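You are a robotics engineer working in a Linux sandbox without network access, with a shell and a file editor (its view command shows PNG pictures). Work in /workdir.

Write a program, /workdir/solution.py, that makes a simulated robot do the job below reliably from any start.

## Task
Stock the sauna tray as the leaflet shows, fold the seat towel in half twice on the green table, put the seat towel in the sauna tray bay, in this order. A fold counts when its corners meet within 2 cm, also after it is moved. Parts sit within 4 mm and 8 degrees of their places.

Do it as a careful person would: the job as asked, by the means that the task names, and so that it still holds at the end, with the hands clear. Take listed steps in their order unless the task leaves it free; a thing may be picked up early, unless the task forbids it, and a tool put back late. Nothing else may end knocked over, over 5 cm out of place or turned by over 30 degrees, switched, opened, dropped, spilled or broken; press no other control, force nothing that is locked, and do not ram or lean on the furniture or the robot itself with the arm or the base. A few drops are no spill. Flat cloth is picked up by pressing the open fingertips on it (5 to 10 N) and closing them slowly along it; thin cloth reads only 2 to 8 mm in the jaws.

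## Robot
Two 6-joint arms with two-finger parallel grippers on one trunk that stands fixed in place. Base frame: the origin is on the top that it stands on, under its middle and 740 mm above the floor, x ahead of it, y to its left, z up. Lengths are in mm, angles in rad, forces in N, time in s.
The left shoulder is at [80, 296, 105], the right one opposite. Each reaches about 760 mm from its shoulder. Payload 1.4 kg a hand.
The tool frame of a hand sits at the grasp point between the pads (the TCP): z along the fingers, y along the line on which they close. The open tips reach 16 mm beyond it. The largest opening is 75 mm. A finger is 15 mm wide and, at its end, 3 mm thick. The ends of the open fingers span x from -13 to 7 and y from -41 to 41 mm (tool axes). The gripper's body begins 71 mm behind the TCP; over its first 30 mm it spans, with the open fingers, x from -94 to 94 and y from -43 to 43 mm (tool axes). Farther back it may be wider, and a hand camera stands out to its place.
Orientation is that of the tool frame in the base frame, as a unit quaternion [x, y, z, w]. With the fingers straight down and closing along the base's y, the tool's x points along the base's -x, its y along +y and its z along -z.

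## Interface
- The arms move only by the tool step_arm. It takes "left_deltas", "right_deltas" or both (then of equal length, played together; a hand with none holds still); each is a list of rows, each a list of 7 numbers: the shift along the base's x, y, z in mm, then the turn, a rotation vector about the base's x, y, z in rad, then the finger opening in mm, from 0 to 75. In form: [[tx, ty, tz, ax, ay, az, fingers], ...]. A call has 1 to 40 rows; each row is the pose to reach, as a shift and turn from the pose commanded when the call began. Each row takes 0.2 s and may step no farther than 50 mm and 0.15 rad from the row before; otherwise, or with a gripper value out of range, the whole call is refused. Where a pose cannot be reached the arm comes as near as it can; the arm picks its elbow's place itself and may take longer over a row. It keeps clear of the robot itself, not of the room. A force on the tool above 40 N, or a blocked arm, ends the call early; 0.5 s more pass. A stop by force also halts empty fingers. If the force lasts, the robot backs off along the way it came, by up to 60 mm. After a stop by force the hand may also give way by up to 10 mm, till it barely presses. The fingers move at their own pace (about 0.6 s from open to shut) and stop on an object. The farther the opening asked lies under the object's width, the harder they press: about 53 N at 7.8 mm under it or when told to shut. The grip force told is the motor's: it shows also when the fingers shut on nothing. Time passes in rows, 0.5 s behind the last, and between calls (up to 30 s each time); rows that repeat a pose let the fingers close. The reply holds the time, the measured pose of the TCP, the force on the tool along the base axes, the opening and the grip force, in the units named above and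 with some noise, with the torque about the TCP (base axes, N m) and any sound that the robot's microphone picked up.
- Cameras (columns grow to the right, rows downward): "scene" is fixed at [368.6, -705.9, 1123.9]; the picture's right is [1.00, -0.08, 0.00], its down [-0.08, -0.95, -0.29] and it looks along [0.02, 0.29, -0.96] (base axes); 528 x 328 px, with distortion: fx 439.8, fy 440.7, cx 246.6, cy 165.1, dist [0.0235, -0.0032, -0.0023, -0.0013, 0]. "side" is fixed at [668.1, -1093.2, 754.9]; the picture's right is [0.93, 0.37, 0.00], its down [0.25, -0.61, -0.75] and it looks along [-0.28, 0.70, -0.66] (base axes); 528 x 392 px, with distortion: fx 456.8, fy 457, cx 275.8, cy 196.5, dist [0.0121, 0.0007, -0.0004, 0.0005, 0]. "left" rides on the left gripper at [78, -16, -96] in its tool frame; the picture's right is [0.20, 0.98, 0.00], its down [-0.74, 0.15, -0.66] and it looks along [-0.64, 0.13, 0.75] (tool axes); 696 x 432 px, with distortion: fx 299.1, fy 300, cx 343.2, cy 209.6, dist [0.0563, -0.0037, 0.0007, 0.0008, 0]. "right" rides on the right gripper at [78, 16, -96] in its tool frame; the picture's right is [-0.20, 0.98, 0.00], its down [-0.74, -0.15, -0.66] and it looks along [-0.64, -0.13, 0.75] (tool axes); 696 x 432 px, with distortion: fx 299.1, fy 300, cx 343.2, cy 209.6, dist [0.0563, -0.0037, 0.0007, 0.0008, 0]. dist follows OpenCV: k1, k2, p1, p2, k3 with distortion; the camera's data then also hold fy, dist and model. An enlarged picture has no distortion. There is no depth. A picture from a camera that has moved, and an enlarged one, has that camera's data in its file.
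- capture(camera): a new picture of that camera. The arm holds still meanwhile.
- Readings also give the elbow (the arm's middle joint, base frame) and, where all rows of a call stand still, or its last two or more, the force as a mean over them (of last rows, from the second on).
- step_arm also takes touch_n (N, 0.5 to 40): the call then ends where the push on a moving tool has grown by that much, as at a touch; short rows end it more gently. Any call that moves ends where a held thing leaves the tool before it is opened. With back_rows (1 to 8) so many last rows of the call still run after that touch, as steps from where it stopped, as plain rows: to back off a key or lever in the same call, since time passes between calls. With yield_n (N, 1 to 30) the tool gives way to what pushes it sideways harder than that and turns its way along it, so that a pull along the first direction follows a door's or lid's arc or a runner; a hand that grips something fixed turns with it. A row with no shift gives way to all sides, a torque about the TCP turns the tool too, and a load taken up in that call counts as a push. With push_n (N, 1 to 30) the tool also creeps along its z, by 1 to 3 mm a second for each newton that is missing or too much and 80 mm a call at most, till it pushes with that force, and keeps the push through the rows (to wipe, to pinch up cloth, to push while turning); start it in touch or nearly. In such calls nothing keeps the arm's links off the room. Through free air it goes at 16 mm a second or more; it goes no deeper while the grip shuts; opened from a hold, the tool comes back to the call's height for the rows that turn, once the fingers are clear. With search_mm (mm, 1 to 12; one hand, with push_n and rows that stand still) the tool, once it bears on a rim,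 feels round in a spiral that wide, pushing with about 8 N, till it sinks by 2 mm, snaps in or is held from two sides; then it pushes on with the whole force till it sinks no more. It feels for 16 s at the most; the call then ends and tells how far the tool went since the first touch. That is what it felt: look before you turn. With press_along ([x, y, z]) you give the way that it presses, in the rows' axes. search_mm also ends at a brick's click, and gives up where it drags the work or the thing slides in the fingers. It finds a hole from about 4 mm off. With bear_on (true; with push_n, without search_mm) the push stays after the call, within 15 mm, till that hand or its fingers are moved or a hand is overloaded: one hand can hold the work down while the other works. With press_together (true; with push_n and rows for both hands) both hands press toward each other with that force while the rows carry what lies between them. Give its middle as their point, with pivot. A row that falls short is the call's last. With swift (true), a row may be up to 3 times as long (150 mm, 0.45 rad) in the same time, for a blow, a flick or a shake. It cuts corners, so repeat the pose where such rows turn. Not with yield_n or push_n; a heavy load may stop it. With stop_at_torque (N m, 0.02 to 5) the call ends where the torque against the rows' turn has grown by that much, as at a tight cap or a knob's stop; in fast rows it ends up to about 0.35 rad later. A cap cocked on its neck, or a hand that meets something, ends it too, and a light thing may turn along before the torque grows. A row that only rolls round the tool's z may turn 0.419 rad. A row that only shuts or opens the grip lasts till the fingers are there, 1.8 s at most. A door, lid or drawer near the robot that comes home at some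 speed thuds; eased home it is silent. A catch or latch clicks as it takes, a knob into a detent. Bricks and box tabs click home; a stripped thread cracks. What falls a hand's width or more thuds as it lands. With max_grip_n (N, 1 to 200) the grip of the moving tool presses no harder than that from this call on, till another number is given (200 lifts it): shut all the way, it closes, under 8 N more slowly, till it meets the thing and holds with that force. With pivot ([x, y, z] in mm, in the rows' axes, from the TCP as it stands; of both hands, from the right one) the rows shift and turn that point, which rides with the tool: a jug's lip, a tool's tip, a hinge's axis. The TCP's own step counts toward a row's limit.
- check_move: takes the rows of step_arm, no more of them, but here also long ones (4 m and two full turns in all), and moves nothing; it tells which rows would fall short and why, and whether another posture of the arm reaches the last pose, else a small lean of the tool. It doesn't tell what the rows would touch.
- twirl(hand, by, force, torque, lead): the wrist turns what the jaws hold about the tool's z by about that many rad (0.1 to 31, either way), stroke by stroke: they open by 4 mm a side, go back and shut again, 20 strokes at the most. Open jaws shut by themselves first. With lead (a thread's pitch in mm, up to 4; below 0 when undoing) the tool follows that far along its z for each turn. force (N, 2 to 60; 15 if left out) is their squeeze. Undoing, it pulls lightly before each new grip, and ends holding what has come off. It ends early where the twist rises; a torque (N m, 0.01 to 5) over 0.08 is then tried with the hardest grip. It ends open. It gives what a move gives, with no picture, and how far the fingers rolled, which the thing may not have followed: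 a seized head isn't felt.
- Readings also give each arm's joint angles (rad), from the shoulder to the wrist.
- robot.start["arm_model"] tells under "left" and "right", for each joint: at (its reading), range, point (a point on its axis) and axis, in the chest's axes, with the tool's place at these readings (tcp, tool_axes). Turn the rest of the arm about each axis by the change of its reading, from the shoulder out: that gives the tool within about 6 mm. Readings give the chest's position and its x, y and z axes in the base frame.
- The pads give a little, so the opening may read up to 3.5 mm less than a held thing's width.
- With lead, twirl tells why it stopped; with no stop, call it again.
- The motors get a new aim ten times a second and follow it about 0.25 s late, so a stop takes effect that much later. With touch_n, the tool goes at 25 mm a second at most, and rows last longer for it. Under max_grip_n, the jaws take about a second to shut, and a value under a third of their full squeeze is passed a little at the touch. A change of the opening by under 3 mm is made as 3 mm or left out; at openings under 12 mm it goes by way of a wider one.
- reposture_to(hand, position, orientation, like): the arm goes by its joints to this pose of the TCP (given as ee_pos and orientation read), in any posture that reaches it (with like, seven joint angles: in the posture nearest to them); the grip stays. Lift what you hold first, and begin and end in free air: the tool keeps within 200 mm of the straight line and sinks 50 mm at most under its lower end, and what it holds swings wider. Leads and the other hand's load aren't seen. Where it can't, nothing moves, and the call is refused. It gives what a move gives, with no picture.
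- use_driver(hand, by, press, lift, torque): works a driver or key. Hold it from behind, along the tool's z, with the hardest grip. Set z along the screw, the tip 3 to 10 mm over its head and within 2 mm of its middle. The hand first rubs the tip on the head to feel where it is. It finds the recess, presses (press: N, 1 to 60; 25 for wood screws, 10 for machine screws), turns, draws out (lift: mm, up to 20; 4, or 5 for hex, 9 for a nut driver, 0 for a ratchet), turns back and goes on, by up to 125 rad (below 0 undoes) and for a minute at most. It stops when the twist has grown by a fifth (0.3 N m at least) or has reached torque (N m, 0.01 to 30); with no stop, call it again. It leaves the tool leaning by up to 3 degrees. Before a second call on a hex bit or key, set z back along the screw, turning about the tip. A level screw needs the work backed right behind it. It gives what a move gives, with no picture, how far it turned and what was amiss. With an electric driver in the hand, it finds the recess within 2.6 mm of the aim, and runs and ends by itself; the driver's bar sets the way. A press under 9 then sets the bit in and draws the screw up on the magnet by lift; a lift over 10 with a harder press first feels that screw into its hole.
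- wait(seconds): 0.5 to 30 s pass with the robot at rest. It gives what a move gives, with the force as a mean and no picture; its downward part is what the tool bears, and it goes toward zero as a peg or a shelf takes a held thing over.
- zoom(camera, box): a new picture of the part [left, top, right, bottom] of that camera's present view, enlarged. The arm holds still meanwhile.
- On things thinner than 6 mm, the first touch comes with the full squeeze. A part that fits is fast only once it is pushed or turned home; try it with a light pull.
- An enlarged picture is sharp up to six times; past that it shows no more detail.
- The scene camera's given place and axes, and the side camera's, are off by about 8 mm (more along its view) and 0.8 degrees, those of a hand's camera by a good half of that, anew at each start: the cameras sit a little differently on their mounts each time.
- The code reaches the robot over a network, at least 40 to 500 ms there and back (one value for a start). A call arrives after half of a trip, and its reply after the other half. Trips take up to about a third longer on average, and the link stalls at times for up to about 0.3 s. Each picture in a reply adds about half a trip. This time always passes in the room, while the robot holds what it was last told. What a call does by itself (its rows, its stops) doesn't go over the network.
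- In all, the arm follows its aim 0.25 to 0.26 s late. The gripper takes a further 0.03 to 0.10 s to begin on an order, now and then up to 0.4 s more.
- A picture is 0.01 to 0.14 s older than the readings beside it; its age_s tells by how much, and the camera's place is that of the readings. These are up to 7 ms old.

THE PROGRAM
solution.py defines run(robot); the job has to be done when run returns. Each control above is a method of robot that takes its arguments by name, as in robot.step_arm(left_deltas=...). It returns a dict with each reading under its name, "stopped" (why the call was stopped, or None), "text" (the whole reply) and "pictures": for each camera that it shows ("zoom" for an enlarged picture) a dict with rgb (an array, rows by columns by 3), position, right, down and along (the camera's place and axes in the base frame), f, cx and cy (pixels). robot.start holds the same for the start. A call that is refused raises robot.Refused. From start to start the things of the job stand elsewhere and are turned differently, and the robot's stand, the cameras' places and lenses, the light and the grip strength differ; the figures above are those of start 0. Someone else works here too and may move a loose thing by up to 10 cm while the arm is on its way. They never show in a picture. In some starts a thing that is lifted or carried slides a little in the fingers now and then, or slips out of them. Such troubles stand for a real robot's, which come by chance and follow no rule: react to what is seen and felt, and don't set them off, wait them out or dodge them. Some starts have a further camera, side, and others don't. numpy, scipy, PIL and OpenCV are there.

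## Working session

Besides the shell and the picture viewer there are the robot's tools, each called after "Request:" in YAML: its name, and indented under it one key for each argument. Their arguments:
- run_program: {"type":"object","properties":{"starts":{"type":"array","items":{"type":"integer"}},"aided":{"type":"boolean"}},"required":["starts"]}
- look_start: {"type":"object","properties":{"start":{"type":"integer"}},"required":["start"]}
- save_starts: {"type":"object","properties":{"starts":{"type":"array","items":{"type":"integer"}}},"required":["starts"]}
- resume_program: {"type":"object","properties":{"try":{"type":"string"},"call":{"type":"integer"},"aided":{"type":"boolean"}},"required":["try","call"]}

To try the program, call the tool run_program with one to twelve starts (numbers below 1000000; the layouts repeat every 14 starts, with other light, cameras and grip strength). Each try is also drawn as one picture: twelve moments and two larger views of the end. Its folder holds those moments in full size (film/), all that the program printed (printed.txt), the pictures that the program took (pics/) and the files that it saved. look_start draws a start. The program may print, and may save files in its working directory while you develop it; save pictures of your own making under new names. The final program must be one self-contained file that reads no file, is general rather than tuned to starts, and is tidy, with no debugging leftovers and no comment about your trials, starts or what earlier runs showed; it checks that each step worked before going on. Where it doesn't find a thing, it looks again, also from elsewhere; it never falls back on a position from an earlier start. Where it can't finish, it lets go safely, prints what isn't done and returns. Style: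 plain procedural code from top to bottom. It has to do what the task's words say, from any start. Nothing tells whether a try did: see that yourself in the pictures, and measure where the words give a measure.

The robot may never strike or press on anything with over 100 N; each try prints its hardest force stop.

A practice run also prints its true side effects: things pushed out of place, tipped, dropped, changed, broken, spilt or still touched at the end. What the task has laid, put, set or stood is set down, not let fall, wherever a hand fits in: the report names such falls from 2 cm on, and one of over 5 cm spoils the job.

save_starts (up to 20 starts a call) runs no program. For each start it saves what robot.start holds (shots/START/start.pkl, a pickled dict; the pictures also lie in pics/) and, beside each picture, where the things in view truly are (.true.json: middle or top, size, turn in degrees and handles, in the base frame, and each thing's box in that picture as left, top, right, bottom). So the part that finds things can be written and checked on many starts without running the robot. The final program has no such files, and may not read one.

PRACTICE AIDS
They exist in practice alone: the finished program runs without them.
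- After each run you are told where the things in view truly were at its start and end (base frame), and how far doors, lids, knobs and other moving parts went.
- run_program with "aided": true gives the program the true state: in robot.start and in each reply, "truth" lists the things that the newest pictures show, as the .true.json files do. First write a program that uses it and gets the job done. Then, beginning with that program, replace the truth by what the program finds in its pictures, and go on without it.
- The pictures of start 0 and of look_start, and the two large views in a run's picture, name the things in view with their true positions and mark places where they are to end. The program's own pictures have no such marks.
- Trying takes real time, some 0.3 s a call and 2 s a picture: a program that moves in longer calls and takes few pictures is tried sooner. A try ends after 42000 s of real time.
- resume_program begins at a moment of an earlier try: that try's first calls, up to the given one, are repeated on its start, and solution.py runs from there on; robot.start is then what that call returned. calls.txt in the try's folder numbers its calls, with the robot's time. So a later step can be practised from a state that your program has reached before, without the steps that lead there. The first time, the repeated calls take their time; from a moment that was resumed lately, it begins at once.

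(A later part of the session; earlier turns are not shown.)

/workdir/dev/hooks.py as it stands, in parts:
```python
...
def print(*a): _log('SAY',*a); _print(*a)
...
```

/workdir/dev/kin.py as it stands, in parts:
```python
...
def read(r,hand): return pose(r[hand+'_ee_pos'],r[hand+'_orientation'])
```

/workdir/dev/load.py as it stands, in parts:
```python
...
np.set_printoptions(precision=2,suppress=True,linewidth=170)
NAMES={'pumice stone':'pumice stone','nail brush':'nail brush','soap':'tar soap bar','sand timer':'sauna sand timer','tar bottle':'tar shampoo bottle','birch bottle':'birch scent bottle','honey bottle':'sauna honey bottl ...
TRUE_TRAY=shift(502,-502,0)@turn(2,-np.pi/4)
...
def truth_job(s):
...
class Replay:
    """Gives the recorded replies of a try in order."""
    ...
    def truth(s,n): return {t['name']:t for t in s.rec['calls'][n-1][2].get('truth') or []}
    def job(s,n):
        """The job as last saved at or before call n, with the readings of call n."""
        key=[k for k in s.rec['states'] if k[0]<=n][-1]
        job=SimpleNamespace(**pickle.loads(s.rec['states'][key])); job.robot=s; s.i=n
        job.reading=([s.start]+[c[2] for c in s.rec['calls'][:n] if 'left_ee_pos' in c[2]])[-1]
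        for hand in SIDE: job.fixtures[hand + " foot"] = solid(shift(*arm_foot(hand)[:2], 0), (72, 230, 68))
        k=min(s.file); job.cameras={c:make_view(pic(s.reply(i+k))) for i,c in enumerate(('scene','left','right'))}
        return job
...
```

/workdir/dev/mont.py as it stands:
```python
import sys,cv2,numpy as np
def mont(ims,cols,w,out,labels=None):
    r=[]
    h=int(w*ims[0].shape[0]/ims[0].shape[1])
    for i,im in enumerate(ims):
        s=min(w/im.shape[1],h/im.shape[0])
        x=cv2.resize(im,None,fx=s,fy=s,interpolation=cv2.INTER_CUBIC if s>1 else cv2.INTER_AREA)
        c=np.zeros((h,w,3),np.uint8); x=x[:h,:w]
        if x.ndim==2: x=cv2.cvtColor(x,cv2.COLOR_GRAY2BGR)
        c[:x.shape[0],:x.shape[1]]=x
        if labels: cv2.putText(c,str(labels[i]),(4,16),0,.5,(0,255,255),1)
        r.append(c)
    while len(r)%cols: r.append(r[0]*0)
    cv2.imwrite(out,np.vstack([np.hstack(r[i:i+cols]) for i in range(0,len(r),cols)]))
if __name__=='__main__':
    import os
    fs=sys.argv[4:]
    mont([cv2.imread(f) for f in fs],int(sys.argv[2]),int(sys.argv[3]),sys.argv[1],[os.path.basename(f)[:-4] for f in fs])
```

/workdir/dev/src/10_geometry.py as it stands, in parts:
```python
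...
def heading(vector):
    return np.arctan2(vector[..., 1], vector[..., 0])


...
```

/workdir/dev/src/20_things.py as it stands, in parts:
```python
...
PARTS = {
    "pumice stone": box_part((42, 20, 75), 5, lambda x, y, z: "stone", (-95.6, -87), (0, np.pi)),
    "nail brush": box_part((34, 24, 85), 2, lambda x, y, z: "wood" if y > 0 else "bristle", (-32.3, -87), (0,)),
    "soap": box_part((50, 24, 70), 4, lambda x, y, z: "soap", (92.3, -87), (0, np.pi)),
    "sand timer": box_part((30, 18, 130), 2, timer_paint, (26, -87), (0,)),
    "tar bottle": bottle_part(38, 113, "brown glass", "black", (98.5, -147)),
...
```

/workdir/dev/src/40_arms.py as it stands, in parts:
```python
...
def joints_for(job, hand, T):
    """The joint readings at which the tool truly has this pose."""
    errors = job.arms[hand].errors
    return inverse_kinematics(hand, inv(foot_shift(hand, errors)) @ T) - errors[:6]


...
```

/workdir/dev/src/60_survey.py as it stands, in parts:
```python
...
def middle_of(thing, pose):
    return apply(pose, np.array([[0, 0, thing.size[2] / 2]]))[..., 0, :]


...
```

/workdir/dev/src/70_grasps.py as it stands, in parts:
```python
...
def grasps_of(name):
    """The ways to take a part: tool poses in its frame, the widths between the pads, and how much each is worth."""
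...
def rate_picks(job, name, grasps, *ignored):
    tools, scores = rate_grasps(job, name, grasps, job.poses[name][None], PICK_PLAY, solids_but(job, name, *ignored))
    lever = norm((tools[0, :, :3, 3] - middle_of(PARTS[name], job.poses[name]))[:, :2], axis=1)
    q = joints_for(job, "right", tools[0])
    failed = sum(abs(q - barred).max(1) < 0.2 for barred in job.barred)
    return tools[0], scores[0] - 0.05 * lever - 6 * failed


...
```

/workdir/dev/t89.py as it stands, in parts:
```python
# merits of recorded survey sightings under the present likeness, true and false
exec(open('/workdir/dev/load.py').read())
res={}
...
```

```bash
cd /workdir/dev; cat src/70_grasps.py src/80_stocking.py
```

```text
# ---------------------------------------------------------------- choosing grasps

PICK_PLAY, RELEASE_PLAY = 16, 12


def grasps_of(name):
    """The ways to take a part: tool poses in its frame, the widths between the pads, and how much each is worth."""
    part = PARTS[name]
    top = part.size[2] - (32 if part.round else 8)
    sides = np.arange(1 if part.round else 4 // len(part.turns)) * np.pi / 2
    side, tilt, height, offset = grid(sides, np.radians(np.arange(-180, 180, 6)), np.arange(top, 10, -8), [-1, 0, 1]).T
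    across = abs(np.sin(side)) > 0.5
    width, face = np.where(across, *part.size[:2]), np.where(across, *part.size[1::-1])
    wide = (face > 38) & (not part.round)
    tools = turn(2, side) @ shift(offset * np.where(wide, face / 2 - 11, 20.5 - face / 2), 0, height) @ turn(1, -tilt) @ DOWN
    body = moved(tools, np.vstack(hand_spheres("right", 0)[4:]))
    fits = (distance(body, [part_solid(name, np.eye(4))]) > 10) & ((offset == 0) | wide | (offset * np.sin(tilt) < -0.6))
    worth = -2.0 * across - 1.5 * abs(offset) - 0.06 * abs(height - 0.6 * part.size[2])
    return SimpleNamespace(tool=tools[fits], width=width[fits], worth=worth[fits])


def some(grasps, chosen):
    return SimpleNamespace(**{key: values[chosen] for key, values in vars(grasps).items()})


def backed_off(tool, length):
    return tool @ shift(0, 0, -np.asarray(length))


def rate_grasps(job, name, grasps, poses, play_room, solids):
    """For each pose of the part and each grasp, the best tool pose and a score for the room that it has.

    The hand has to come along its fingers, open by play_room, and rise or sink with the part.
    """
    tools = poses[:, None, None] @ turn(2, PARTS[name].turns)[:, None] @ grasps.tool
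    q = joints_for(job, "right", tools)
    scores = np.full(tools.shape[:3], -np.inf)
    at = np.nonzero((joint_room(q) > 0.06) & (q[..., 1] > -0.8) & (abs(q[..., 4] - np.pi / 2) < 1.25) & (tools[..., 2, 2] < 0.15))
    room = np.full(len(at[0]), 16.0)
    for back, up in ((0, 0), (0, 38), (55, 0), (28, 0), (0, 19)):
        for width in set(grasps.width):
            i = np.nonzero((room > 0) & (grasps.width[at[2]] == width))[0]
            if len(i):
                way = joints_for(job, "right", shift(0, 0, up) @ backed_off(tools[at][i], back))
                room[i] = np.minimum(room[i], clearance(job, "right", way, min(width + play_room * (up == 0), 75), solids))
    strain = 3 * abs(q[at][:, 4] - np.pi / 2) + 0.7 * abs(q[at][:, 5])
    strain += 4 * (joint_room(joints_for(job, "right", shift(0, 0, 65) @ tools[at])) < 0)
    scores[at] = np.where(room > 3, room - strain, -np.inf)
    best = scores.argmax(1)[:, None]
    return np.take_along_axis(tools, best[..., None, None], 1)[:, 0], np.take_along_axis(scores, best, 1)[:, 0]


def rate_picks(job, name, grasps, *ignored):
    tools, scores = rate_grasps(job, name, grasps, job.poses[name][None], PICK_PLAY, solids_but(job, name, *ignored))
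    lever = norm((tools[0, :, :3, 3] - middle_of(PARTS[name], job.poses[name]))[:, :2], axis=1)
    q = joints_for(job, "right", tools[0])
    failed = sum(abs(q - barred).max(1) < 0.2 for barred in job.barred)
    return tools[0], scores[0] - 0.05 * lever - 6 * failed


def rate_insertions(job, name, grasps, *ignored):
    """Like rate_grasps, for the pocket; the hand camera has to see the part's foot."""
    tools, scores = rate_grasps(job, name, grasps, pocket_pose(job, name)[None], RELEASE_PLAY, solids_but(job, name, *ignored))
    foot = inv(grasps.tool @ mount(job, "right"))[:, :3, 3]
    slope = foot[:, 1] / np.maximum(foot[:, 2], 1)
    tilt = np.arccos(np.clip(-grasps.tool[:, 2, 2], -1, 1))
    return tools[0], np.where((slope > -0.55) & (slope < -0.1), scores[0] - 2 * tilt, -np.inf)


def both(a, b):
    """The score of two things that both have to go well."""
    return 0.8 * np.minimum(a, b) + 0.2 * np.maximum(a, b)


def best_few(scores, count):
    return np.argsort(-scores)[:min(count, np.isfinite(scores).sum())]


def flattened(job, name, pose):
    """The nearest pose in which the part rests squarely on what is under it."""
    part = PARTS[name]
    axis = abs(pose[2, :3]).argmax()
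    up = np.eye(3)[axis] * np.sign(pose[2, axis]) if axis == 2 or not part.round else unit(pose[2, :3] * [1, 1, 0])
    rest = to_pose(np.r_[0, 0, 0, Rotation.align_vectors([0, 0, 1], pose[:3, :3] @ up)[0].as_rotvec()]) @ pose
    middle = middle_of(part, pose)
    rest[:3, 3] += [*middle[:2], ground(job, middle) + part.size[axis] / 2] - middle_of(part, rest)
    return rest


def free_spots(job, name, stance, shunned):
    """Some poses on the open table or in the bay, well away from the shunned solids, where the part can be set down."""
    part = PARTS[name]
    places = places_round(arm_foot("right"), 570, 15)
    places[:, 2] = ground(job, places)
    within = abs(norm(places[:, :2] - arm_foot("right")[:2], axis=1) - 355) < 215
    places = places[within & (on_table(job, places) > 70) & (places[:, 2] <= TRAY_FLOOR) & (places[:, 0] > 50)]
    stance = shift(*-middle_of(part, stance) * [1, 1, 0] - [0, 0, apply(stance, part.pieces[0])[:, 2].min()]) @ stance
    poses = shift(*job.rng.choice(places, 2500).T) @ turn(2, job.rng.uniform(0, 2 * np.pi, 2500)) @ stance
    skin = moved(poses, np.c_[part.skin[::9, :3], np.zeros(len(part.skin[::9]))])
    return poses[(distance(skin, solids_but(job, name)) > 25) & (distance(skin, shunned) > 110)][:400]


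def rate_relays(job, name, grasps, takers, onward, spots):
    """For each of the takers, where best to set the part down for a grasp that has a good onward score."""
    tools, scores = np.zeros_like(grasps.tool), np.full(len(onward), -np.inf)
    seconds, solids = best_few(onward, 12), solids_but(job, name)
    if len(seconds) and len(takers) and len(spots):
        again = both(rate_grasps(job, name, some(grasps, seconds), spots, PICK_PLAY, solids)[1], onward[seconds]).max(1)
        kept = np.argsort(-again)[:6000 // len(takers)]
        sets, set_scores = rate_grasps(job, name, some(grasps, takers), spots[kept], PICK_PLAY, solids)
        total = both(set_scores + grasps.worth[takers], again[kept, None]) - 1 - 4 * (spots[kept, :1, 3] < 60)
        tools[takers], scores[takers] = sets[total.argmax(0), np.arange(len(takers))], total.max(0)
    return tools, scores


def plan_move(job, name, shunned=(), held=None):
    """The grasp and tool poses that take a part to its pocket, or else to a spot where it can be taken better.

    With solids to shun, the part is only to be moved out of their way. With held, the grasp is already made.
    """
    grasps = grasps_of(name)
    if held is None:
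        pose = job.poses[name]
        picks, pick_scores = rate_picks(job, name, grasps)
    else:
        pose = tool_now(job, "right") @ held
        grasps.tool[0], grasps.width[0], grasps.worth[0] = inv(held), round(gap(job, "right")) + 2, 0
        picks, pick_scores = pose @ grasps.tool, np.where(np.arange(len(grasps.tool)), -np.inf, 10)
    places, direct = rate_insertions(job, name, grasps)
    direct, takers = direct + grasps.worth, best_few(pick_scores + grasps.worth, 40)
    options = [] if shunned else [(places, direct, True)]
    for stage in range(4):
        if options and max(both(pick_scores, scores).max() for _, scores, _ in options) > min(6, direct.max() - 2) - 2 * stage:
            break
        upright = free_spots(job, name, np.eye(4), shunned)
        if stage % 2 == 0 or pose[2, 2] > 0.9:
            options.append((*rate_relays(job, name, grasps, takers, direct, upright), False))
        else:
            lying = flattened(job, name, pose)
            tools = shift(0, 0, -ground(job, lying[:3, 3])) @ lying @ turn(2, PARTS[name].turns)[:, None] @ grasps.tool
            from_above = np.nonzero(((tools[..., 2, 2] < -0.6) & (tools[..., 2, 3] > 15)).any(0) & (grasps.tool[:, 2, 2] < 0.1))[0]
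            standing = rate_relays(job, name, grasps, job.rng.permutation(from_above)[:80], direct, upright)[1]
            options.append((*rate_relays(job, name, grasps, takers, standing, free_spots(job, name, lying, shunned)), False))
    places, scores, pocket = max(options, key=lambda option: both(pick_scores, option[1]).max())
    i = both(pick_scores, scores).argmax()
    return SimpleNamespace(name=name, score=both(pick_scores, scores)[i], grasp=grasps.tool[i], width=grasps.width[i],
                           pick=picks[i], rest=places[i] @ inv(grasps.tool[i]), pocket=pocket)


def plan_step(job, name):
    """The next move towards stocking a part: its own, or that of a neighbour that leaves the arm no room."""
    grasps = grasps_of(name)
    loose = [other for other in job.poses if other != name and other not in job.stocked]
    for rate, least in ((rate_insertions, 0), (rate_picks, 2)):
        now = rate(job, name, grasps)[1].max()
        enough = min(rate(job, name, grasps, *loose)[1].max() - 1, 7) if now < least else now
        if enough > now + 2:
            in_the_way = set(loose)
            for other in loose:
                if rate(job, name, grasps, *in_the_way - {other})[1].max() > enough:
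                    in_the_way.remove(other)
            for other in sorted(in_the_way):
                aside = plan_move(job, other, [part_solid(each, job.poses[each]) for each in (name, other)])
                if aside.score > now:
                    return aside
    plan = plan_move(job, name)
    if not np.isfinite(plan.score):
        raise Trouble(f"the hand has no way to take the {name}")
    return plan


# ---------------------------------------------------------------- stocking the tray

GRIP_FORCE = 55
POCKET_DEPTH = TRAY_SIZE[2] - TRAY_FLOOR


def share_in_sight(view, thing, pose):
    return in_sight(view, project(view, apply(pose, thing.skin[:, :3]))).mean()


def sight(job, view, name):
    """A loose part's pose in a view, or None if it is not where it was. In deep shade its outline has to do."""
    part, pose = PARTS[name], job.poses[name]
    view = hide_parts(job, view, pose)
    doubt = resting_doubt(part, pose, 4, 0.1) + doubt_about(pose, view.pose, 1, 0.003)
    outlined, _, share = fit_edges(view, part, pose, pose, doubt, 7)
    by_outline = SimpleNamespace(pose=outlined, share=share, colour=colour_scores(view, part, outlined[None])[0])
    found = max(by_outline, locate(view, part, pose, doubt), key=merit)
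    return found.pose if found.share > 0.62 or (merit(found) > 0.7 and found.colour > 0.15) else None


def park(job, hand):
    if abs(joints_now(job, hand) - PARKED[hand]).max() > 0.05:
        travel(job, hand, PARKED[hand])


def face(job, hand, point, near, far):
    """Take a hand's camera to a nearby view of the point, as much from above as can be."""
    outward = (point - arm_foot(hand)) * [1, 1, 0]
    postures = viewpoints(job, hand, point + unit(outward) * max(220 - norm(outward), 0), near, far)
    slant = true_links(job, hand, postures)[3][:, 2, 2]
    effort = abs(postures - joints_now(job, hand)).sum(1) + abs(postures[:, 4:] - [np.pi / 2, 0]).sum(1) + 3 * slant
    effort += job.rng.uniform(0, 0.6, len(effort))
    travel(job, hand, postures[effort.argmin()])


def forget(job, name):
    job.hints.append(middle_of(PARTS[name], job.poses.pop(name)))


def check_parts(job, camera):
    """Forget the places of loose parts that should be in the camera's view and are not."""
    view = look(job, camera)
    for name, pose in list(job.poses.items()):
        close = norm(pose[:3, 3] - view.pose[:3, 3]) < 1.8 * view.pose[2, 3]
        if name not in job.stocked and close and share_in_sight(hide_parts(job, view, pose), PARTS[name], pose) > 0.7:
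            found = sight(job, view if camera in SIDE else look(job, camera, around(PARTS[name], pose, 30)), name)
            if found is None:
                forget(job, name)
            elif camera in SIDE:
                job.poses[name] = found


def check_tray(job):
    """Look whether the tray, with what stands in it, has been moved."""
    park(job, "right")
    tray = find_tray(job)
    if norm(around(TRAY, tray, 0) - around(TRAY, job.tray, 0), axis=1).max() > 12:
        job.tray, change = level(tray), level(tray) @ inv(job.tray)
        job.poses.update({name: change @ job.poses[name] for name in job.stocked})


def search(job, name):
    """Check tray and parts with the scene camera, and look for what is missing, also from the hand."""
    check_tray(job)
    check_parts(job, "scene")
    if len(job.poses) < len(PARTS):
        find_parts(job, "scene")
    tour = ((0, 280), (-0.4, 500), (-0.7, 300), (0.7, 300), (0.2, 480), (1.6, 300), (-0.9, 450), (0.9, 480))
    points = 2 * job.hints[-4:] + [arm_foot("right") * [1, 1, 0] + reach * turn(2, bearing)[:3, 0] for bearing, reach in tour]
    job.hints = []
    for point in points:
        if len(job.poses) < len(PARTS):
            face(job, "right", point, 260, 360)
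            find_parts(job, "right")
    if name not in job.poses:
        check_pocket(job, name)
    if name not in job.poses:
        raise Trouble(f"the {name} is not to be seen")


def look_over(job, name):
    """Check the loose parts from above the named one, and look anew for those that are not in their places."""
    if len(job.poses) < len(PARTS):
        search(job, name)
    for _ in range(3):
        face(job, "right", middle_of(PARTS[name], job.poses[name]), 230, 300)
        known = len(job.poses)
        check_parts(job, "right")
        if len(job.poses) < known:
            find_parts(job, "right")
        if len(job.poses) >= known and name in job.poses:
            return
        search(job, name)


def load_pose(job):
    return tool_now(job, "right") @ job.load.held


def tool_for(job, pose):
    """The tool's pose that gives the held part this pose."""
    return pose @ inv(job.load.held)


def slid(job):
    """How much lower the held part is thought to hang than when it was taken."""
    return max((tool_now(job, "right") @ (job.load.taken - job.load.held))[2, 3], 0)


def see_load(job):
    """Note how far the held part has slid down in the fingers, if it clearly has."""
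    part, tool, pose = PARTS[job.load.name], tool_now(job, "right"), load_pose(job)
    view = hide_parts(job, look(job, "right"), pose)
    view.scale = view.lens[0, 0] / 130
    downward = [-tool[2, :3], job.load.down] if -tool[2, :3] @ job.load.down < 0.95 else [-tool[2, :3]]
    slides, scores = [length * down * [1, 0, 1] for down in downward for length in range(0, 57, 4)], []
    for slide in slides:
        pose = tool @ shift(*slide) @ job.load.held
        pose, _, share = fit_edges(view, part, pose, pose, doubt_about(pose, tool, 1, 0.005), 3)
        score = share + colour_scores(view, part, pose[None])[0] + edge_scores(view, outline(view, part, pose), pose[None], 1)[0]
        scores.append(score - 0.2 * (norm(slide) > 5) - 0.08 * (norm(slide) > 0))
    job.load.held, job.load.down = shift(*slides[np.argmax(scores)]) @ job.load.held, downward[0]


def lower(job, hand, *goals, step=3.5):
    """Go gently through these poses till the hand meets something. Tells whether it did."""
    return play(job, paced({hand: straight(job, hand, *goals)}, step), touch_n=7) is not None


def lift(job, hand, height, step=12):
    follow(job, {hand: straight(job, hand, shift(0, 0, height) @ tool_now(job, hand))}, step)


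def take(job, plan):
    """Grasp a part and lift it. A posture in which that fails is barred for the next plans."""
    name, part, opening = plan.name, PARTS[plan.name], min(plan.width + PICK_PLAY, 75)
    job.poses[name] = plan.pick @ inv(plan.grasp)
    job.barred.append(joints_for(job, "right", plan.pick))
    travel(job, "right", joints_for(job, "right", backed_off(plan.pick, 55)), opening)
    pose = sight(job, look(job, "right"), name)
    if pose is None or norm(around(part, pose, 0) - around(part, job.poses[name], 0), axis=1).max() > 14:
        forget(job, name)
        raise Trouble(f"the {name} is no longer where it was")
    follow(job, {"right": straight(job, "right", backed_off(pose @ plan.grasp, 40))}, 15)
    follow(job, {"right": straight(job, "right", pose @ plan.grasp)}, 10)
    settle(job, "right", pose @ plan.grasp, 1.5, 2)
    if norm((tool_now(job, "right") - pose @ plan.grasp)[:3, 3]) > 7:
        let_go(job, opening)
        raise Trouble(f"the hand did not get down to the {name}")
    set_fingers(job, "right", [0] * 3, max_grip_n=GRIP_FORCE)
    tool = tool_now(job, "right")
    held = shift(0, -middle_of(part, inv(tool) @ pose)[1], 0) @ inv(tool) @ pose
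    job.load = SimpleNamespace(name=name, width=plan.width, held=held, taken=held, down=-tool[2, :3])
    if not holding(job):
        let_go(job, opening)
        raise Trouble(f"the fingers missed the {name}")
    del job.poses[name], job.barred[-1]
    lift(job, "right", 38)
    see_load(job)


def let_go(job, opening):
    """Open the fingers and draw them back till they are clear, or as far as there is room."""
    job.load = None
    set_fingers(job, "right", [min(opening, 75)] * 2)
    lengths = np.arange(0, 121, 5)
    path = joints_for(job, "right", backed_off(tool_now(job, "right"), lengths))
    room = clearance(job, "right", path, gap(job, "right"), solids_but(job))
    usable = np.cumprod((joint_room(path) > -0.02) & ((lengths <= 55) | (room > 2)))
    gain = np.minimum(room, 18) + np.minimum(lengths, 55) - 0.03 * lengths
    follow(job, {"right": path[:max(2, np.where(usable, gain, -np.inf).argmax() + 1)]}, 12)


def carry(job, goal):
    """Bring the held part over a pose, high enough to allow for its sliding down on the way, and look at it there."""
    part = PARTS[job.load.name]
    points = apply(job.load.held, np.vstack([part.skin[::7, :3], part.pieces[0][::19]]))
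    height, lean = grid([58, 46, 34, 22, 14], [0, 0.15, 0.3]).T
    tool = tool_for(job, goal)
    outward = shift(*tool[:3, 3]) @ turn(2, heading(tool[:3, 3] - arm_foot("right")))
    postures = joints_for(job, "right", shift(0, 0, height) @ outward @ turn(1, -lean) @ inv(outward) @ tool)
    room = clearance(job, "right", postures, job.load.width, solids_but(job), np.c_[points, np.full(len(points), 2)])
    best = (np.minimum(room, 16) + 0.2 * height - 10 * lean).argmax()
    points = np.vstack([points, points - tool[2, :3] * np.clip(room[best] - 12, 0, 25)])
    travel(job, "right", postures[best], load=np.c_[points, np.full(len(points), 2)])
    see_load(job)


def set_down(job, rest):
    """Put the held part on the table."""
    carry(job, rest)
    lower(job, "right", *tool_for(job, shift(0, 0, [20, -15 - slid(job)]) @ rest), step=4)
    job.poses[job.load.name] = flattened(job, job.load.name, load_pose(job))
    let_go(job, job.load.width + PICK_PLAY)


def see_tray(job):
    """The tray's pose as the hand's camera sees it past the held part."""
    view = hide_parts(job, look(job, "right"))
    for piece in PARTS[job.load.name].pieces:
        hide(view, apply(load_pose(job), piece))
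    doubt = doubt_about(job.tray, view.pose, 1.5, 0.005) + resting_doubt(TRAY, job.tray, 1.5, 0.008)
    tray, _, share = fit_edges(view, TRAY, job.tray, job.tray, doubt, 7)
    if share < 0.3 and in_sight(view, project(view, apply(tray, TRAY.edges[:, :3]))).sum() > 80:
        raise Trouble("the tray is no longer where it was")
    return tray


def tipped(part, side, stages):
    """Poses of a part over its seat as it leans towards a corner.

    A stage gives the share of the lean, how far the corner is inside the walls, and how far under the rim.
    """
    lean = np.cross([0, 0, 1], side * (0.2 if part.round else np.minimum(4.5 / part.size, 0.17)))
    corner = side * part.size / 2
    poses = [to_pose([*corner - inset * side + [0, 0, POCKET_DEPTH - sunk], *share * lean]) for share, inset, sunk in stages]
    return poses @ shift(*-corner)


def roomiest_sides(job, seated):
    """The corners towards which the held part can lean over its pocket, those with the most room first."""
    part = PARTS[job.load.name]
    sides = rings([(1, 0)], 8) if part.round else grid([-1, 1], [-1, 1], [0])
    tools = tool_for(job, seated @ [tipped(part, side, [(1, 4, -6), (1, -4, 4)]) for side in sides])
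    top = apply(job.load.held, part.pieces[0][part.pieces[0][:, 2] > 40])
    room = clearance(job, "right", joints_for(job, "right", tools), job.load.width, solids_but(job), np.c_[top, 0 * top[:, 0]]).min(1)
    return sides[np.argsort(-room)][:(room > min(room.max() - 1, 6)).sum()]


def tip_in(job, seat, side):
    """Dip the held part into its pocket by a corner, draw it against the walls, right it and lower it.

    Gives how deep it went in, or 0 if it strayed from the pocket.
    """
    part, seated, doubtful = PARTS[job.load.name], job.tray @ seat, slid(job)
    high, low, dipped = tipped(part, side, [(1, 4.5, -11), (1, 4.5, -5), (1, 4.5, 13 + doubtful)])
    if not lower(job, "right", tool_for(job, seated @ high), step=5):
        seated = see_tray(job) @ seat
        lower(job, "right", *tool_for(job, seated @ [low, dipped]), step=3)
    beyond = POCKET_DEPTH - apply(inv(seated) @ load_pose(job), side[None] * part.size / 2)[0, 2] - 3.5
    felt = beyond if beyond < 4 else min(beyond, doubtful)
    job.load.held = inv(tool_now(job, "right")) @ shift(0, 0, felt) @ load_pose(job)
    stages = [(1, 1, 3), (1, -3, 3), (1, -6, 3.5), *np.linspace((0.8, -6, 4), (0, -6, 6), 6), (0, -4, 7), (0, -2, 7), (0, -1, 7)]
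    poses = tool_for(job, shift(0, 0, felt - beyond) @ seated @ tipped(part, side, stages))
    play(job, {"right": reachable(job, "right", poses)}, touch_n=22)
    for drop, step in ((7, 2), (32, 3.5), (14, 3.5)):
        lower(job, "right", shift(0, 0, -drop) @ tool_now(job, "right"), step=step)
        *aside, height = (inv(seated) @ load_pose(job))[:3, 3]
        if norm(aside) > 9 or not 4 < height < POCKET_DEPTH - 5:
            break
    return (POCKET_DEPTH - height) * (norm(aside) < 9)


def seat_merits(job, view, name):
    """How well the view shows the part standing in its pocket, and standing on the rim."""
    part, pose, merits = PARTS[name], pocket_pose(job, name), []
    view = hide_parts(job, view, pose)
    view.floor, view.scale = TRAY_SIZE[2] + 2, view.lens[0, 0] / norm((pose - view.pose)[:3, 3])
    for height in (0, POCKET_DEPTH):
        raised = shift(0, 0, height) @ pose
        raised, _, share = fit_edges(view, part, raised, raised, doubt_about(raised, raised, (2.5, 2.5, 1.5), 0.02), 6)
        merits.append(share + colour_scores(view, part, raised[None])[0] + edge_scores(view, outline(view, part, raised), raised[None], 1)[0])
    return merits


def check_pocket(job, name):
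    """Look at a part's pocket, from up to three places, and note whether the part stands in it."""
    pose, merits = pocket_pose(job, name), []
    job.poses[name] = pose
    for reach in (200, 260, 320):
        face(job, "right", middle_of(PARTS[name], pose), reach, reach + 60)
        merits.append(seat_merits(job, look(job, "right", around(PARTS[name], pose, 45)), name))
        seated, raised = np.mean(merits, 0)
        if seated > max(1.0, raised + 0.15) or seated < 0.4:
            break
    job.stocked = [other for other in job.stocked if other != name]
    if seated > max(0.8, raised):
        job.stocked.append(name)
    else:
        del job.poses[name]


def insert(job, rest):
    """Stand the held part in its pocket."""
    name, seat = job.load.name, inv(job.tray) @ rest
    carry(job, shift(0, 0, POCKET_DEPTH) @ rest)
    for attempt in range(4):
        sides = roomiest_sides(job, job.tray @ seat)
        if tip_in(job, seat, sides[attempt % len(sides)]) > POCKET_DEPTH - 8:
            job.poses[name] = pocket_pose(job, name)
            let_go(job, job.load.width + RELEASE_PLAY)
            return check_pocket(job, name)
        lift(job, "right", max(TRAY_SIZE[2] - load_pose(job)[2, 3], 0) + 14, 8)
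    raise Trouble(f"the {name} does not go into its pocket")


def note_slip(job):
    """A bottle that slips may stay caught by its cap; anything else has fallen where the hand is."""
    part = PARTS[job.load.name]
    if part.round and 15 < gap(job, "right") < job.load.width:
        job.load.held = job.load.held @ shift(0, 0, inv(job.load.held)[2, 3] - part.size[2] - 3)
        job.load.width, job.load.taken = gap(job, "right") + 1, job.load.held @ shift(0, 0, 8)
    else:
        job.hints.append(middle_of(part, load_pose(job)) * [1, 1, 0])
        job.load = None
        set_fingers(job, "right", [gap(job, "right") + 8])


def recover(job, name):
    """After trouble, get the hand clear, put down what it holds, and look at everything again."""
    over_pocket = job.load and norm((load_pose(job) - pocket_pose(job, job.load.name))[:2, 3]) < 60
    if job.load and not holding(job):
        note_slip(job)
    for height in (40, 20):
        raised = joints_for(job, "right", shift(0, 0, height) @ tool_now(job, "right"))
        if tool_now(job, "right")[2, 3] < 140 and joint_room(raised) > 0:
            play(job, paced({"right": np.array([joints_now(job, "right"), raised])}, 10))
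    if job.load:
        plan = plan_move(job, job.load.name, [part_solid(job.load.name, pocket_pose(job, job.load.name))], job.load.held)
        if not np.isfinite(plan.score):
            raise Trouble(f"there is no place to put down the {job.load.name}")
        set_down(job, plan.rest)
    elif over_pocket:
        check_pocket(job, name)
    search(job, name)


def stock(job, name):
    """Get a part into its pocket, by way of other moves if need be."""
    troubles, troubled = [], False
    for _ in range(18):
        try:
            if troubled:
                recover(job, name)
            if name not in job.stocked:
                look_over(job, name)
            if name not in job.stocked:
                plan, troubled = plan_step(job, name), False
                take(job, plan)
                (insert if plan.pocket else set_down)(job, plan.rest)
        except Trouble as trouble:
            troubles.append(str(trouble))
            if troubles.count(str(trouble)) > 3:
                raise
            print(f"Trying again: {trouble}.")
            troubled = True
        if name in job.stocked:
            return
    raise Trouble(f"the {name} could not be stocked")
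```

```bash
cd /workdir/dev; grep -v -E "locate|  step| fit " ../runs/065_start120/log.txt | cut -c1-150 | head -60; python - <<'E'
exec(open('/workdir/dev/load.py').read())
for s in (8,120):
    j=truth_job(s); print({n:(middle_of(PARTS[n],p)[:2].round().tolist(),round(np.degrees(heading(p[:3,0])))) for n,p in j.poses.items()})
R=Replay('065_start120'); last=None
for n in R.looks:
    t=R.truth(n).get('pumice stone')
    if t and (last is None or norm(np.subtract(t['centre'],last))>3): print(n,t['centre'],t['yaw']); last=t['centre']
E
```

```text
6 t9 SURVEY
9 t9 FIND_PARTS scene
59 t9 CALIBRATE
77 t73 STOCK pumice stone
77 t73 LOOK_OVER pumice stone
89 t80 FIND_PARTS scene
107 t94 FIND_PARTS right
120 t100 FIND_PARTS right
132 t106 FIND_PARTS right
145 t113 FIND_PARTS right
158 t119 FIND_PARTS right
171 t125 FIND_PARTS right
183 t134 FIND_PARTS right
196 t141 FIND_PARTS right
210 t147 SAY Trying again: the hand has no way to take the pumice stone.
210 t147 RECOVER pumice stone
222 t154 FIND_PARTS scene
240 t168 FIND_PARTS right
253 t174 FIND_PARTS right
266 t180 FIND_PARTS right
279 t187 FIND_PARTS right
292 t193 FIND_PARTS right
305 t200 FIND_PARTS right
317 t210 FIND_PARTS right
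330 t218 FIND_PARTS right
342 t218 LOOK_OVER pumice stone
354 t230 FIND_PARTS scene
372 t243 FIND_PARTS right
385 t249 FIND_PARTS right
398 t254 FIND_PARTS right
411 t262 FIND_PARTS right
424 t268 FIND_PARTS right
436 t275 FIND_PARTS right
447 t283 FIND_PARTS right
460 t291 FIND_PARTS right
474 t305 SAY Trying again: the hand has no way to take the pumice stone.
474 t305 RECOVER pumice stone
486 t313 FIND_PARTS scene
504 t326 FIND_PARTS right
517 t332 FIND_PARTS right
530 t338 FIND_PARTS right
543 t345 FIND_PARTS right
556 t351 FIND_PARTS right
568 t358 FIND_PARTS right
580 t366 FIND_PARTS right
593 t374 FIND_PARTS right
605 t374 LOOK_OVER pumice stone
617 t386 FIND_PARTS scene
635 t399 FIND_PARTS right
648 t405 FIND_PARTS right
661 t410 FIND_PARTS right
674 t416 FIND_PARTS right
687 t422 FIND_PARTS right
700 t429 FIND_PARTS right
712 t437 FIND_PARTS right
725 t445 FIND_PARTS right
739 t451 SAY Trying again: the hand has no way to take the pumice stone.
739 t451 RECOVER pumice stone
751 t459 FIND_PARTS scene
769 t472 FIND_PARTS right
{'pumice stone': ([154.0, -278.0], 53), 'nail brush': ([403.0, -198.0], -158), 'soap': ([173.0, -437.0], 120), 'sand timer': ([458.0, -277.0], -51), 'tar bottle': ([317.0, -431.0], 14), 'birch bottle': ([232.0, -488.0], -176), 'honey bottle': ([282.0, -367.0], -59), 'lotion bottle': ([381.0, -381.0], -130)}
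{'pumice stone': ([154.0, -278.0], 53), 'nail brush': ([403.0, -198.0], -158), 'soap': ([173.0, -437.0], 120), 'sand timer': ([458.0, -277.0], -51), 'tar bottle': ([317.0, -431.0], 14), 'birch bottle': ([232.0, -488.0], -176), 'honey bottle': ([282.0, -367.0], -59), 'lotion bottle': ([381.0, -381.0], -130)}
7 [154.0, -278.0, 38.0] 53.0
```

View /workdir/runs/065_start120/film.png

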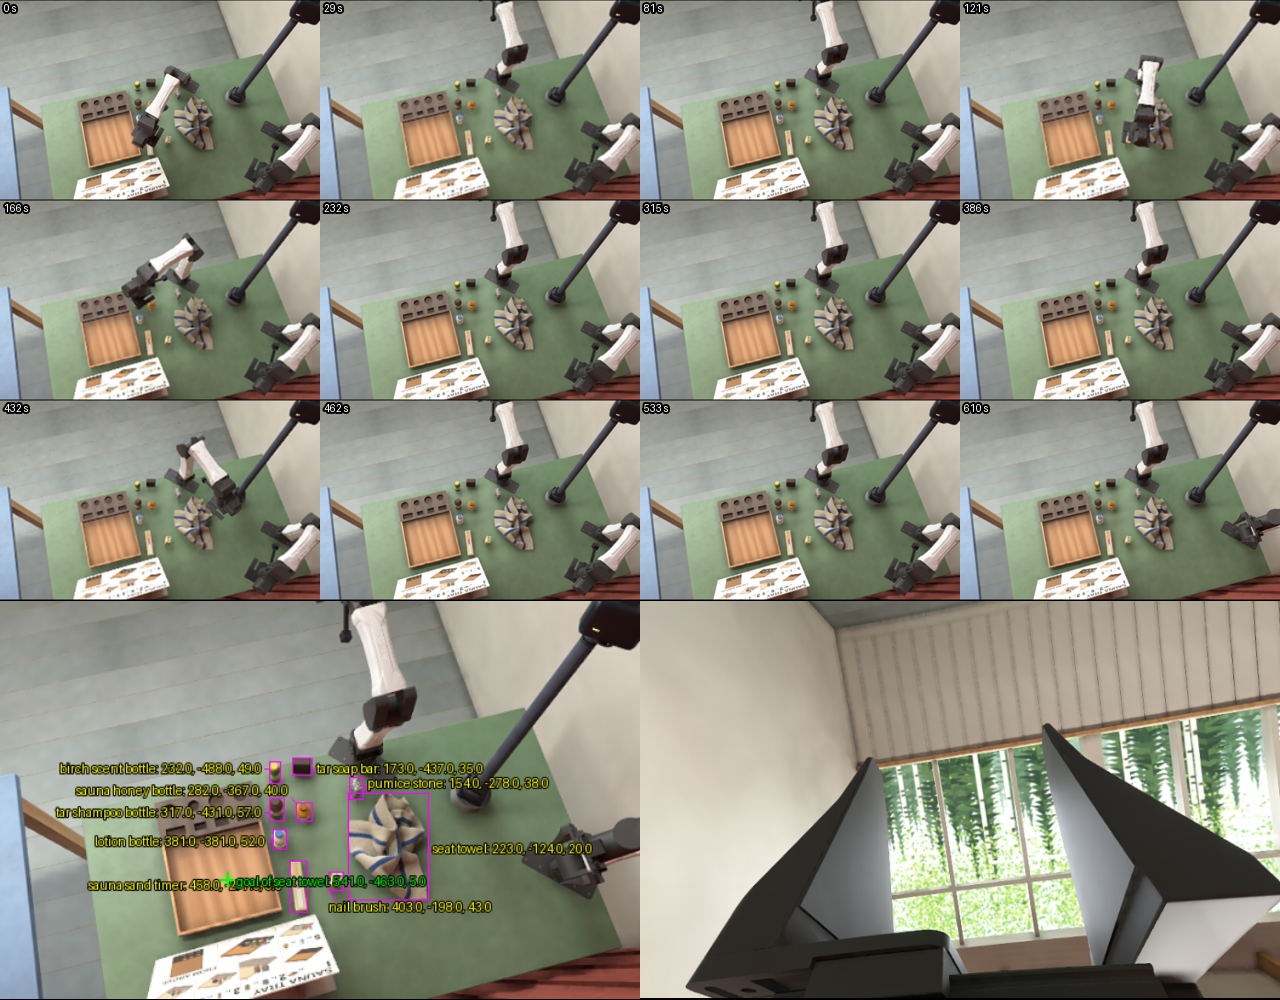

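```bash
cd /workdir/dev; cat src/15_body.py | cut -c1-220; cat > t90.py <<'E'
exec(open('/workdir/dev/load.py').read())
R=Replay('065_start120'); job=R.job(210); tj=truth_job(120); name='pumice stone'
print({n:(middle_of(PARTS[n],p)-middle_of(PARTS[n],tj.poses[n])).round().tolist() for n,p in job.poses.items()})
g=grasps_of(name)
for j in (job,tj):
    for ign in ((),('right foot',),('towel',),('right foot','towel')):
        t,s=rate_picks(j,name,g,*ign); i=s.argmax(); print(ign,np.isfinite(s).sum(),s.max(),t[i,:3,3],t[i,:3,2],joints_for(j,'right',t[i]))
E
python t90.py; grep "birch" ../runs/065_start120/log.txt | head -120 | sort -k10,10 -n -r | cut -c1-150| head -12
```

```text
def spheres(start, end, count):
    """Rows of centre and radius along a line."""
    return np.linspace(start, end, count, dtype=float)


def moved(T, balls):
    centres = apply(T, balls[:, :3])
    return np.concatenate([centres, np.broadcast_to(balls[:, 3:], centres.shape[:-1] + (1,))], -1)


def hand_spheres(hand, opening):
    """The convex pieces of a hand in its tool frame, each as rows of centre and radius."""
    slices = [(14, -8, 2, 3), (4, -16, 3, 3), (-8, -27, 5, 4), (-22, -39, 7, 4), (-38, -56, 10, 4), (-55, -82, 13, 4)]
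    finger = [spheres((7 - r, opening / 2 + r, z, r), (back + r, opening / 2 + r, z, r), n) for z, back, r, n in slices]
    fingers = [np.vstack(rows) * [1, side, 1, 1] for side in (-1, 1) for rows in (finger[:4], finger[3:])]
    rail = np.c_[grid(np.linspace(-82, -7, 4), np.linspace(-31, 31, 4), [-82]), np.full(16, 15)]
    motor = np.vstack([spheres((-44, 0, -112, 32), (-44, 0, -170, 38), 4), spheres((-80, -14, -108, 17), (-80, 14, -108, 17), 2)])
    camera = np.array([[86, 17 * SIDE[hand], -110, 20.0]])
    return fingers + [rail, motor, camera, spheres((-10, 0, -125, 8), (75, 14 * SIDE[hand], -122, 8), 7)]


# Upper arm, forearm and wrist in their own frames, and the foot that they stand on.
LINK_SPHERES = [np.vstack([[0, 0, 0, 54], np.c_[grid([0], [-14, 14], np.linspace(38, UPPER_ARM, 7)), np.full(14, 33)]]),
                np.vstack([spheres((0, 0, 0, 45), (60, 0, 60, 42), 3), spheres((100, 0, 60, 38), (245, 0, 60, 40), 5)]),
                np.vstack([spheres((0, 0, 0, 40), (65, 0, -WRIST_DROP, 40), 4), [[25, 0, -WRIST_DROP, 38]]])]
FOOT_SPHERES = spheres((0, 0, -75, 55), (0, 0, 0, 55), 3)
{'lotion bottle': [-3.0, -2.0, -2.0], 'honey bottle': [-3.0, -1.0, -1.0], 'tar bottle': [2.0, 1.0, -1.0], 'sand timer': [3.0, 1.0, -0.0], 'soap': [2.0, 0.0, 0.0], 'nail brush': [-1.0, -2.0, -1.0], 'pumice stone': [-9.0, -6.0, -1.0]}
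() 0 -inf [ 136.25 -288.62   50.95] [-0. -0.  1.] [-0.24  2.15  2.16  1.96  1.56  0.72]
('right foot',) 0 -inf [ 136.25 -288.62   50.95] [-0. -0.  1.] [-0.24  2.15  2.16  1.96  1.56  0.72]
('towel',) 0 -inf [ 136.25 -288.62   50.95] [-0. -0.  1.] [-0.24  2.15  2.16  1.96  1.56  0.72]
('right foot', 'towel') 0 -inf [ 136.25 -288.62   50.95] [-0. -0.  1.] [-0.24  2.15  2.16  1.96  1.56  0.72]
() 1 3.932907480293103 [ 154.  -278.    27.5] [-0.32  0.24 -0.91] [-0.23 -0.07  2.46  1.14  1.41  0.38]
('right foot',) 1 3.932907480293103 [ 154.  -278.    27.5] [-0.32  0.24 -0.91] [-0.23 -0.07  2.46  1.14  1.41  0.38]
('towel',) 2 3.932907480293103 [ 154.  -278.    27.5] [-0.32  0.24 -0.91] [-0.23 -0.07  2.46  1.14  1.41  0.38]
('right foot', 'towel') 2 3.932907480293103 [ 154.  -278.    27.5] [-0.32  0.24 -0.91] [-0.23 -0.07  2.46  1.14  1.41  0.38]
99 t80   locate 99 scene birch bottle col 0.21 share 0.22 moved -0.8 -0.0 0.8 | -0.0 1.7 0.0 err 411.0 397.9 -34.5
99 t80   locate 99 scene birch bottle col 0.20 share 0.12 moved 0.0 -0.0 0.1 | -0.0 -2.4 -0.0 err 405.0 400.2 -34.5
99 t80   locate 99 scene birch bottle col 0.20 share 0.11 moved -2.3 0.0 0.1 | -0.0 1.7 -0.0 err 394.1 406.8 -34.5
99 t80   locate 99 scene birch bottle col 0.20 share 0.09 moved 0.6 -0.0 -0.4 | 0.0 -0.1 -0.0 err 394.1 409.4 -34.5
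38 t9   locate 38 scene birch bottle col 0.28 share 0.12 moved -0.6 0.0 0.7 | -0.0 0.4 0.0 err 65.4 322.5 -34.5
38 t9   locate 38 scene birch bottle col 0.25 share 0.15 moved 4.9 -0.0 -0.3 | -0.0 -2.5 0.0 err 63.1 307.5 -34.5
38 t9   locate 38 scene birch bottle col 0.23 share 0.17 moved -2.8 0.0 1.9 | -0.0 3.3 -0.0 err 68.8 315.3 -34.5
38 t9   locate 38 scene birch bottle col 0.22 share 0.08 moved 1.2 -0.0 -0.0 | 0.0 -1.1 0.0 err 66.0 305.7 -34.5
37 t9   locate 37 scene birch bottle col 0.18 share 0.10 moved -1.0 0.0 -0.1 | -0.0 -1.5 0.0 err 378.7 392.2 -34.5
37 t9   locate 37 scene birch bottle col 0.17 share 0.13 moved 0.4 -0.0 -0.2 | 0.0 0.2 0.0 err 382.2 389.4 -34.5
37 t9   locate 37 scene birch bottle col 0.17 share 0.11 moved -2.0 0.0 -0.1 | -0.0 0.5 -0.0 err 390.8 391.3 -34.5
37 t9   locate 37 scene birch bottle col 0.15 share 0.11 moved -1.8 -0.0 1.9 | -0.0 4.2 -0.0 err 392.1 391.3 -34.5
```

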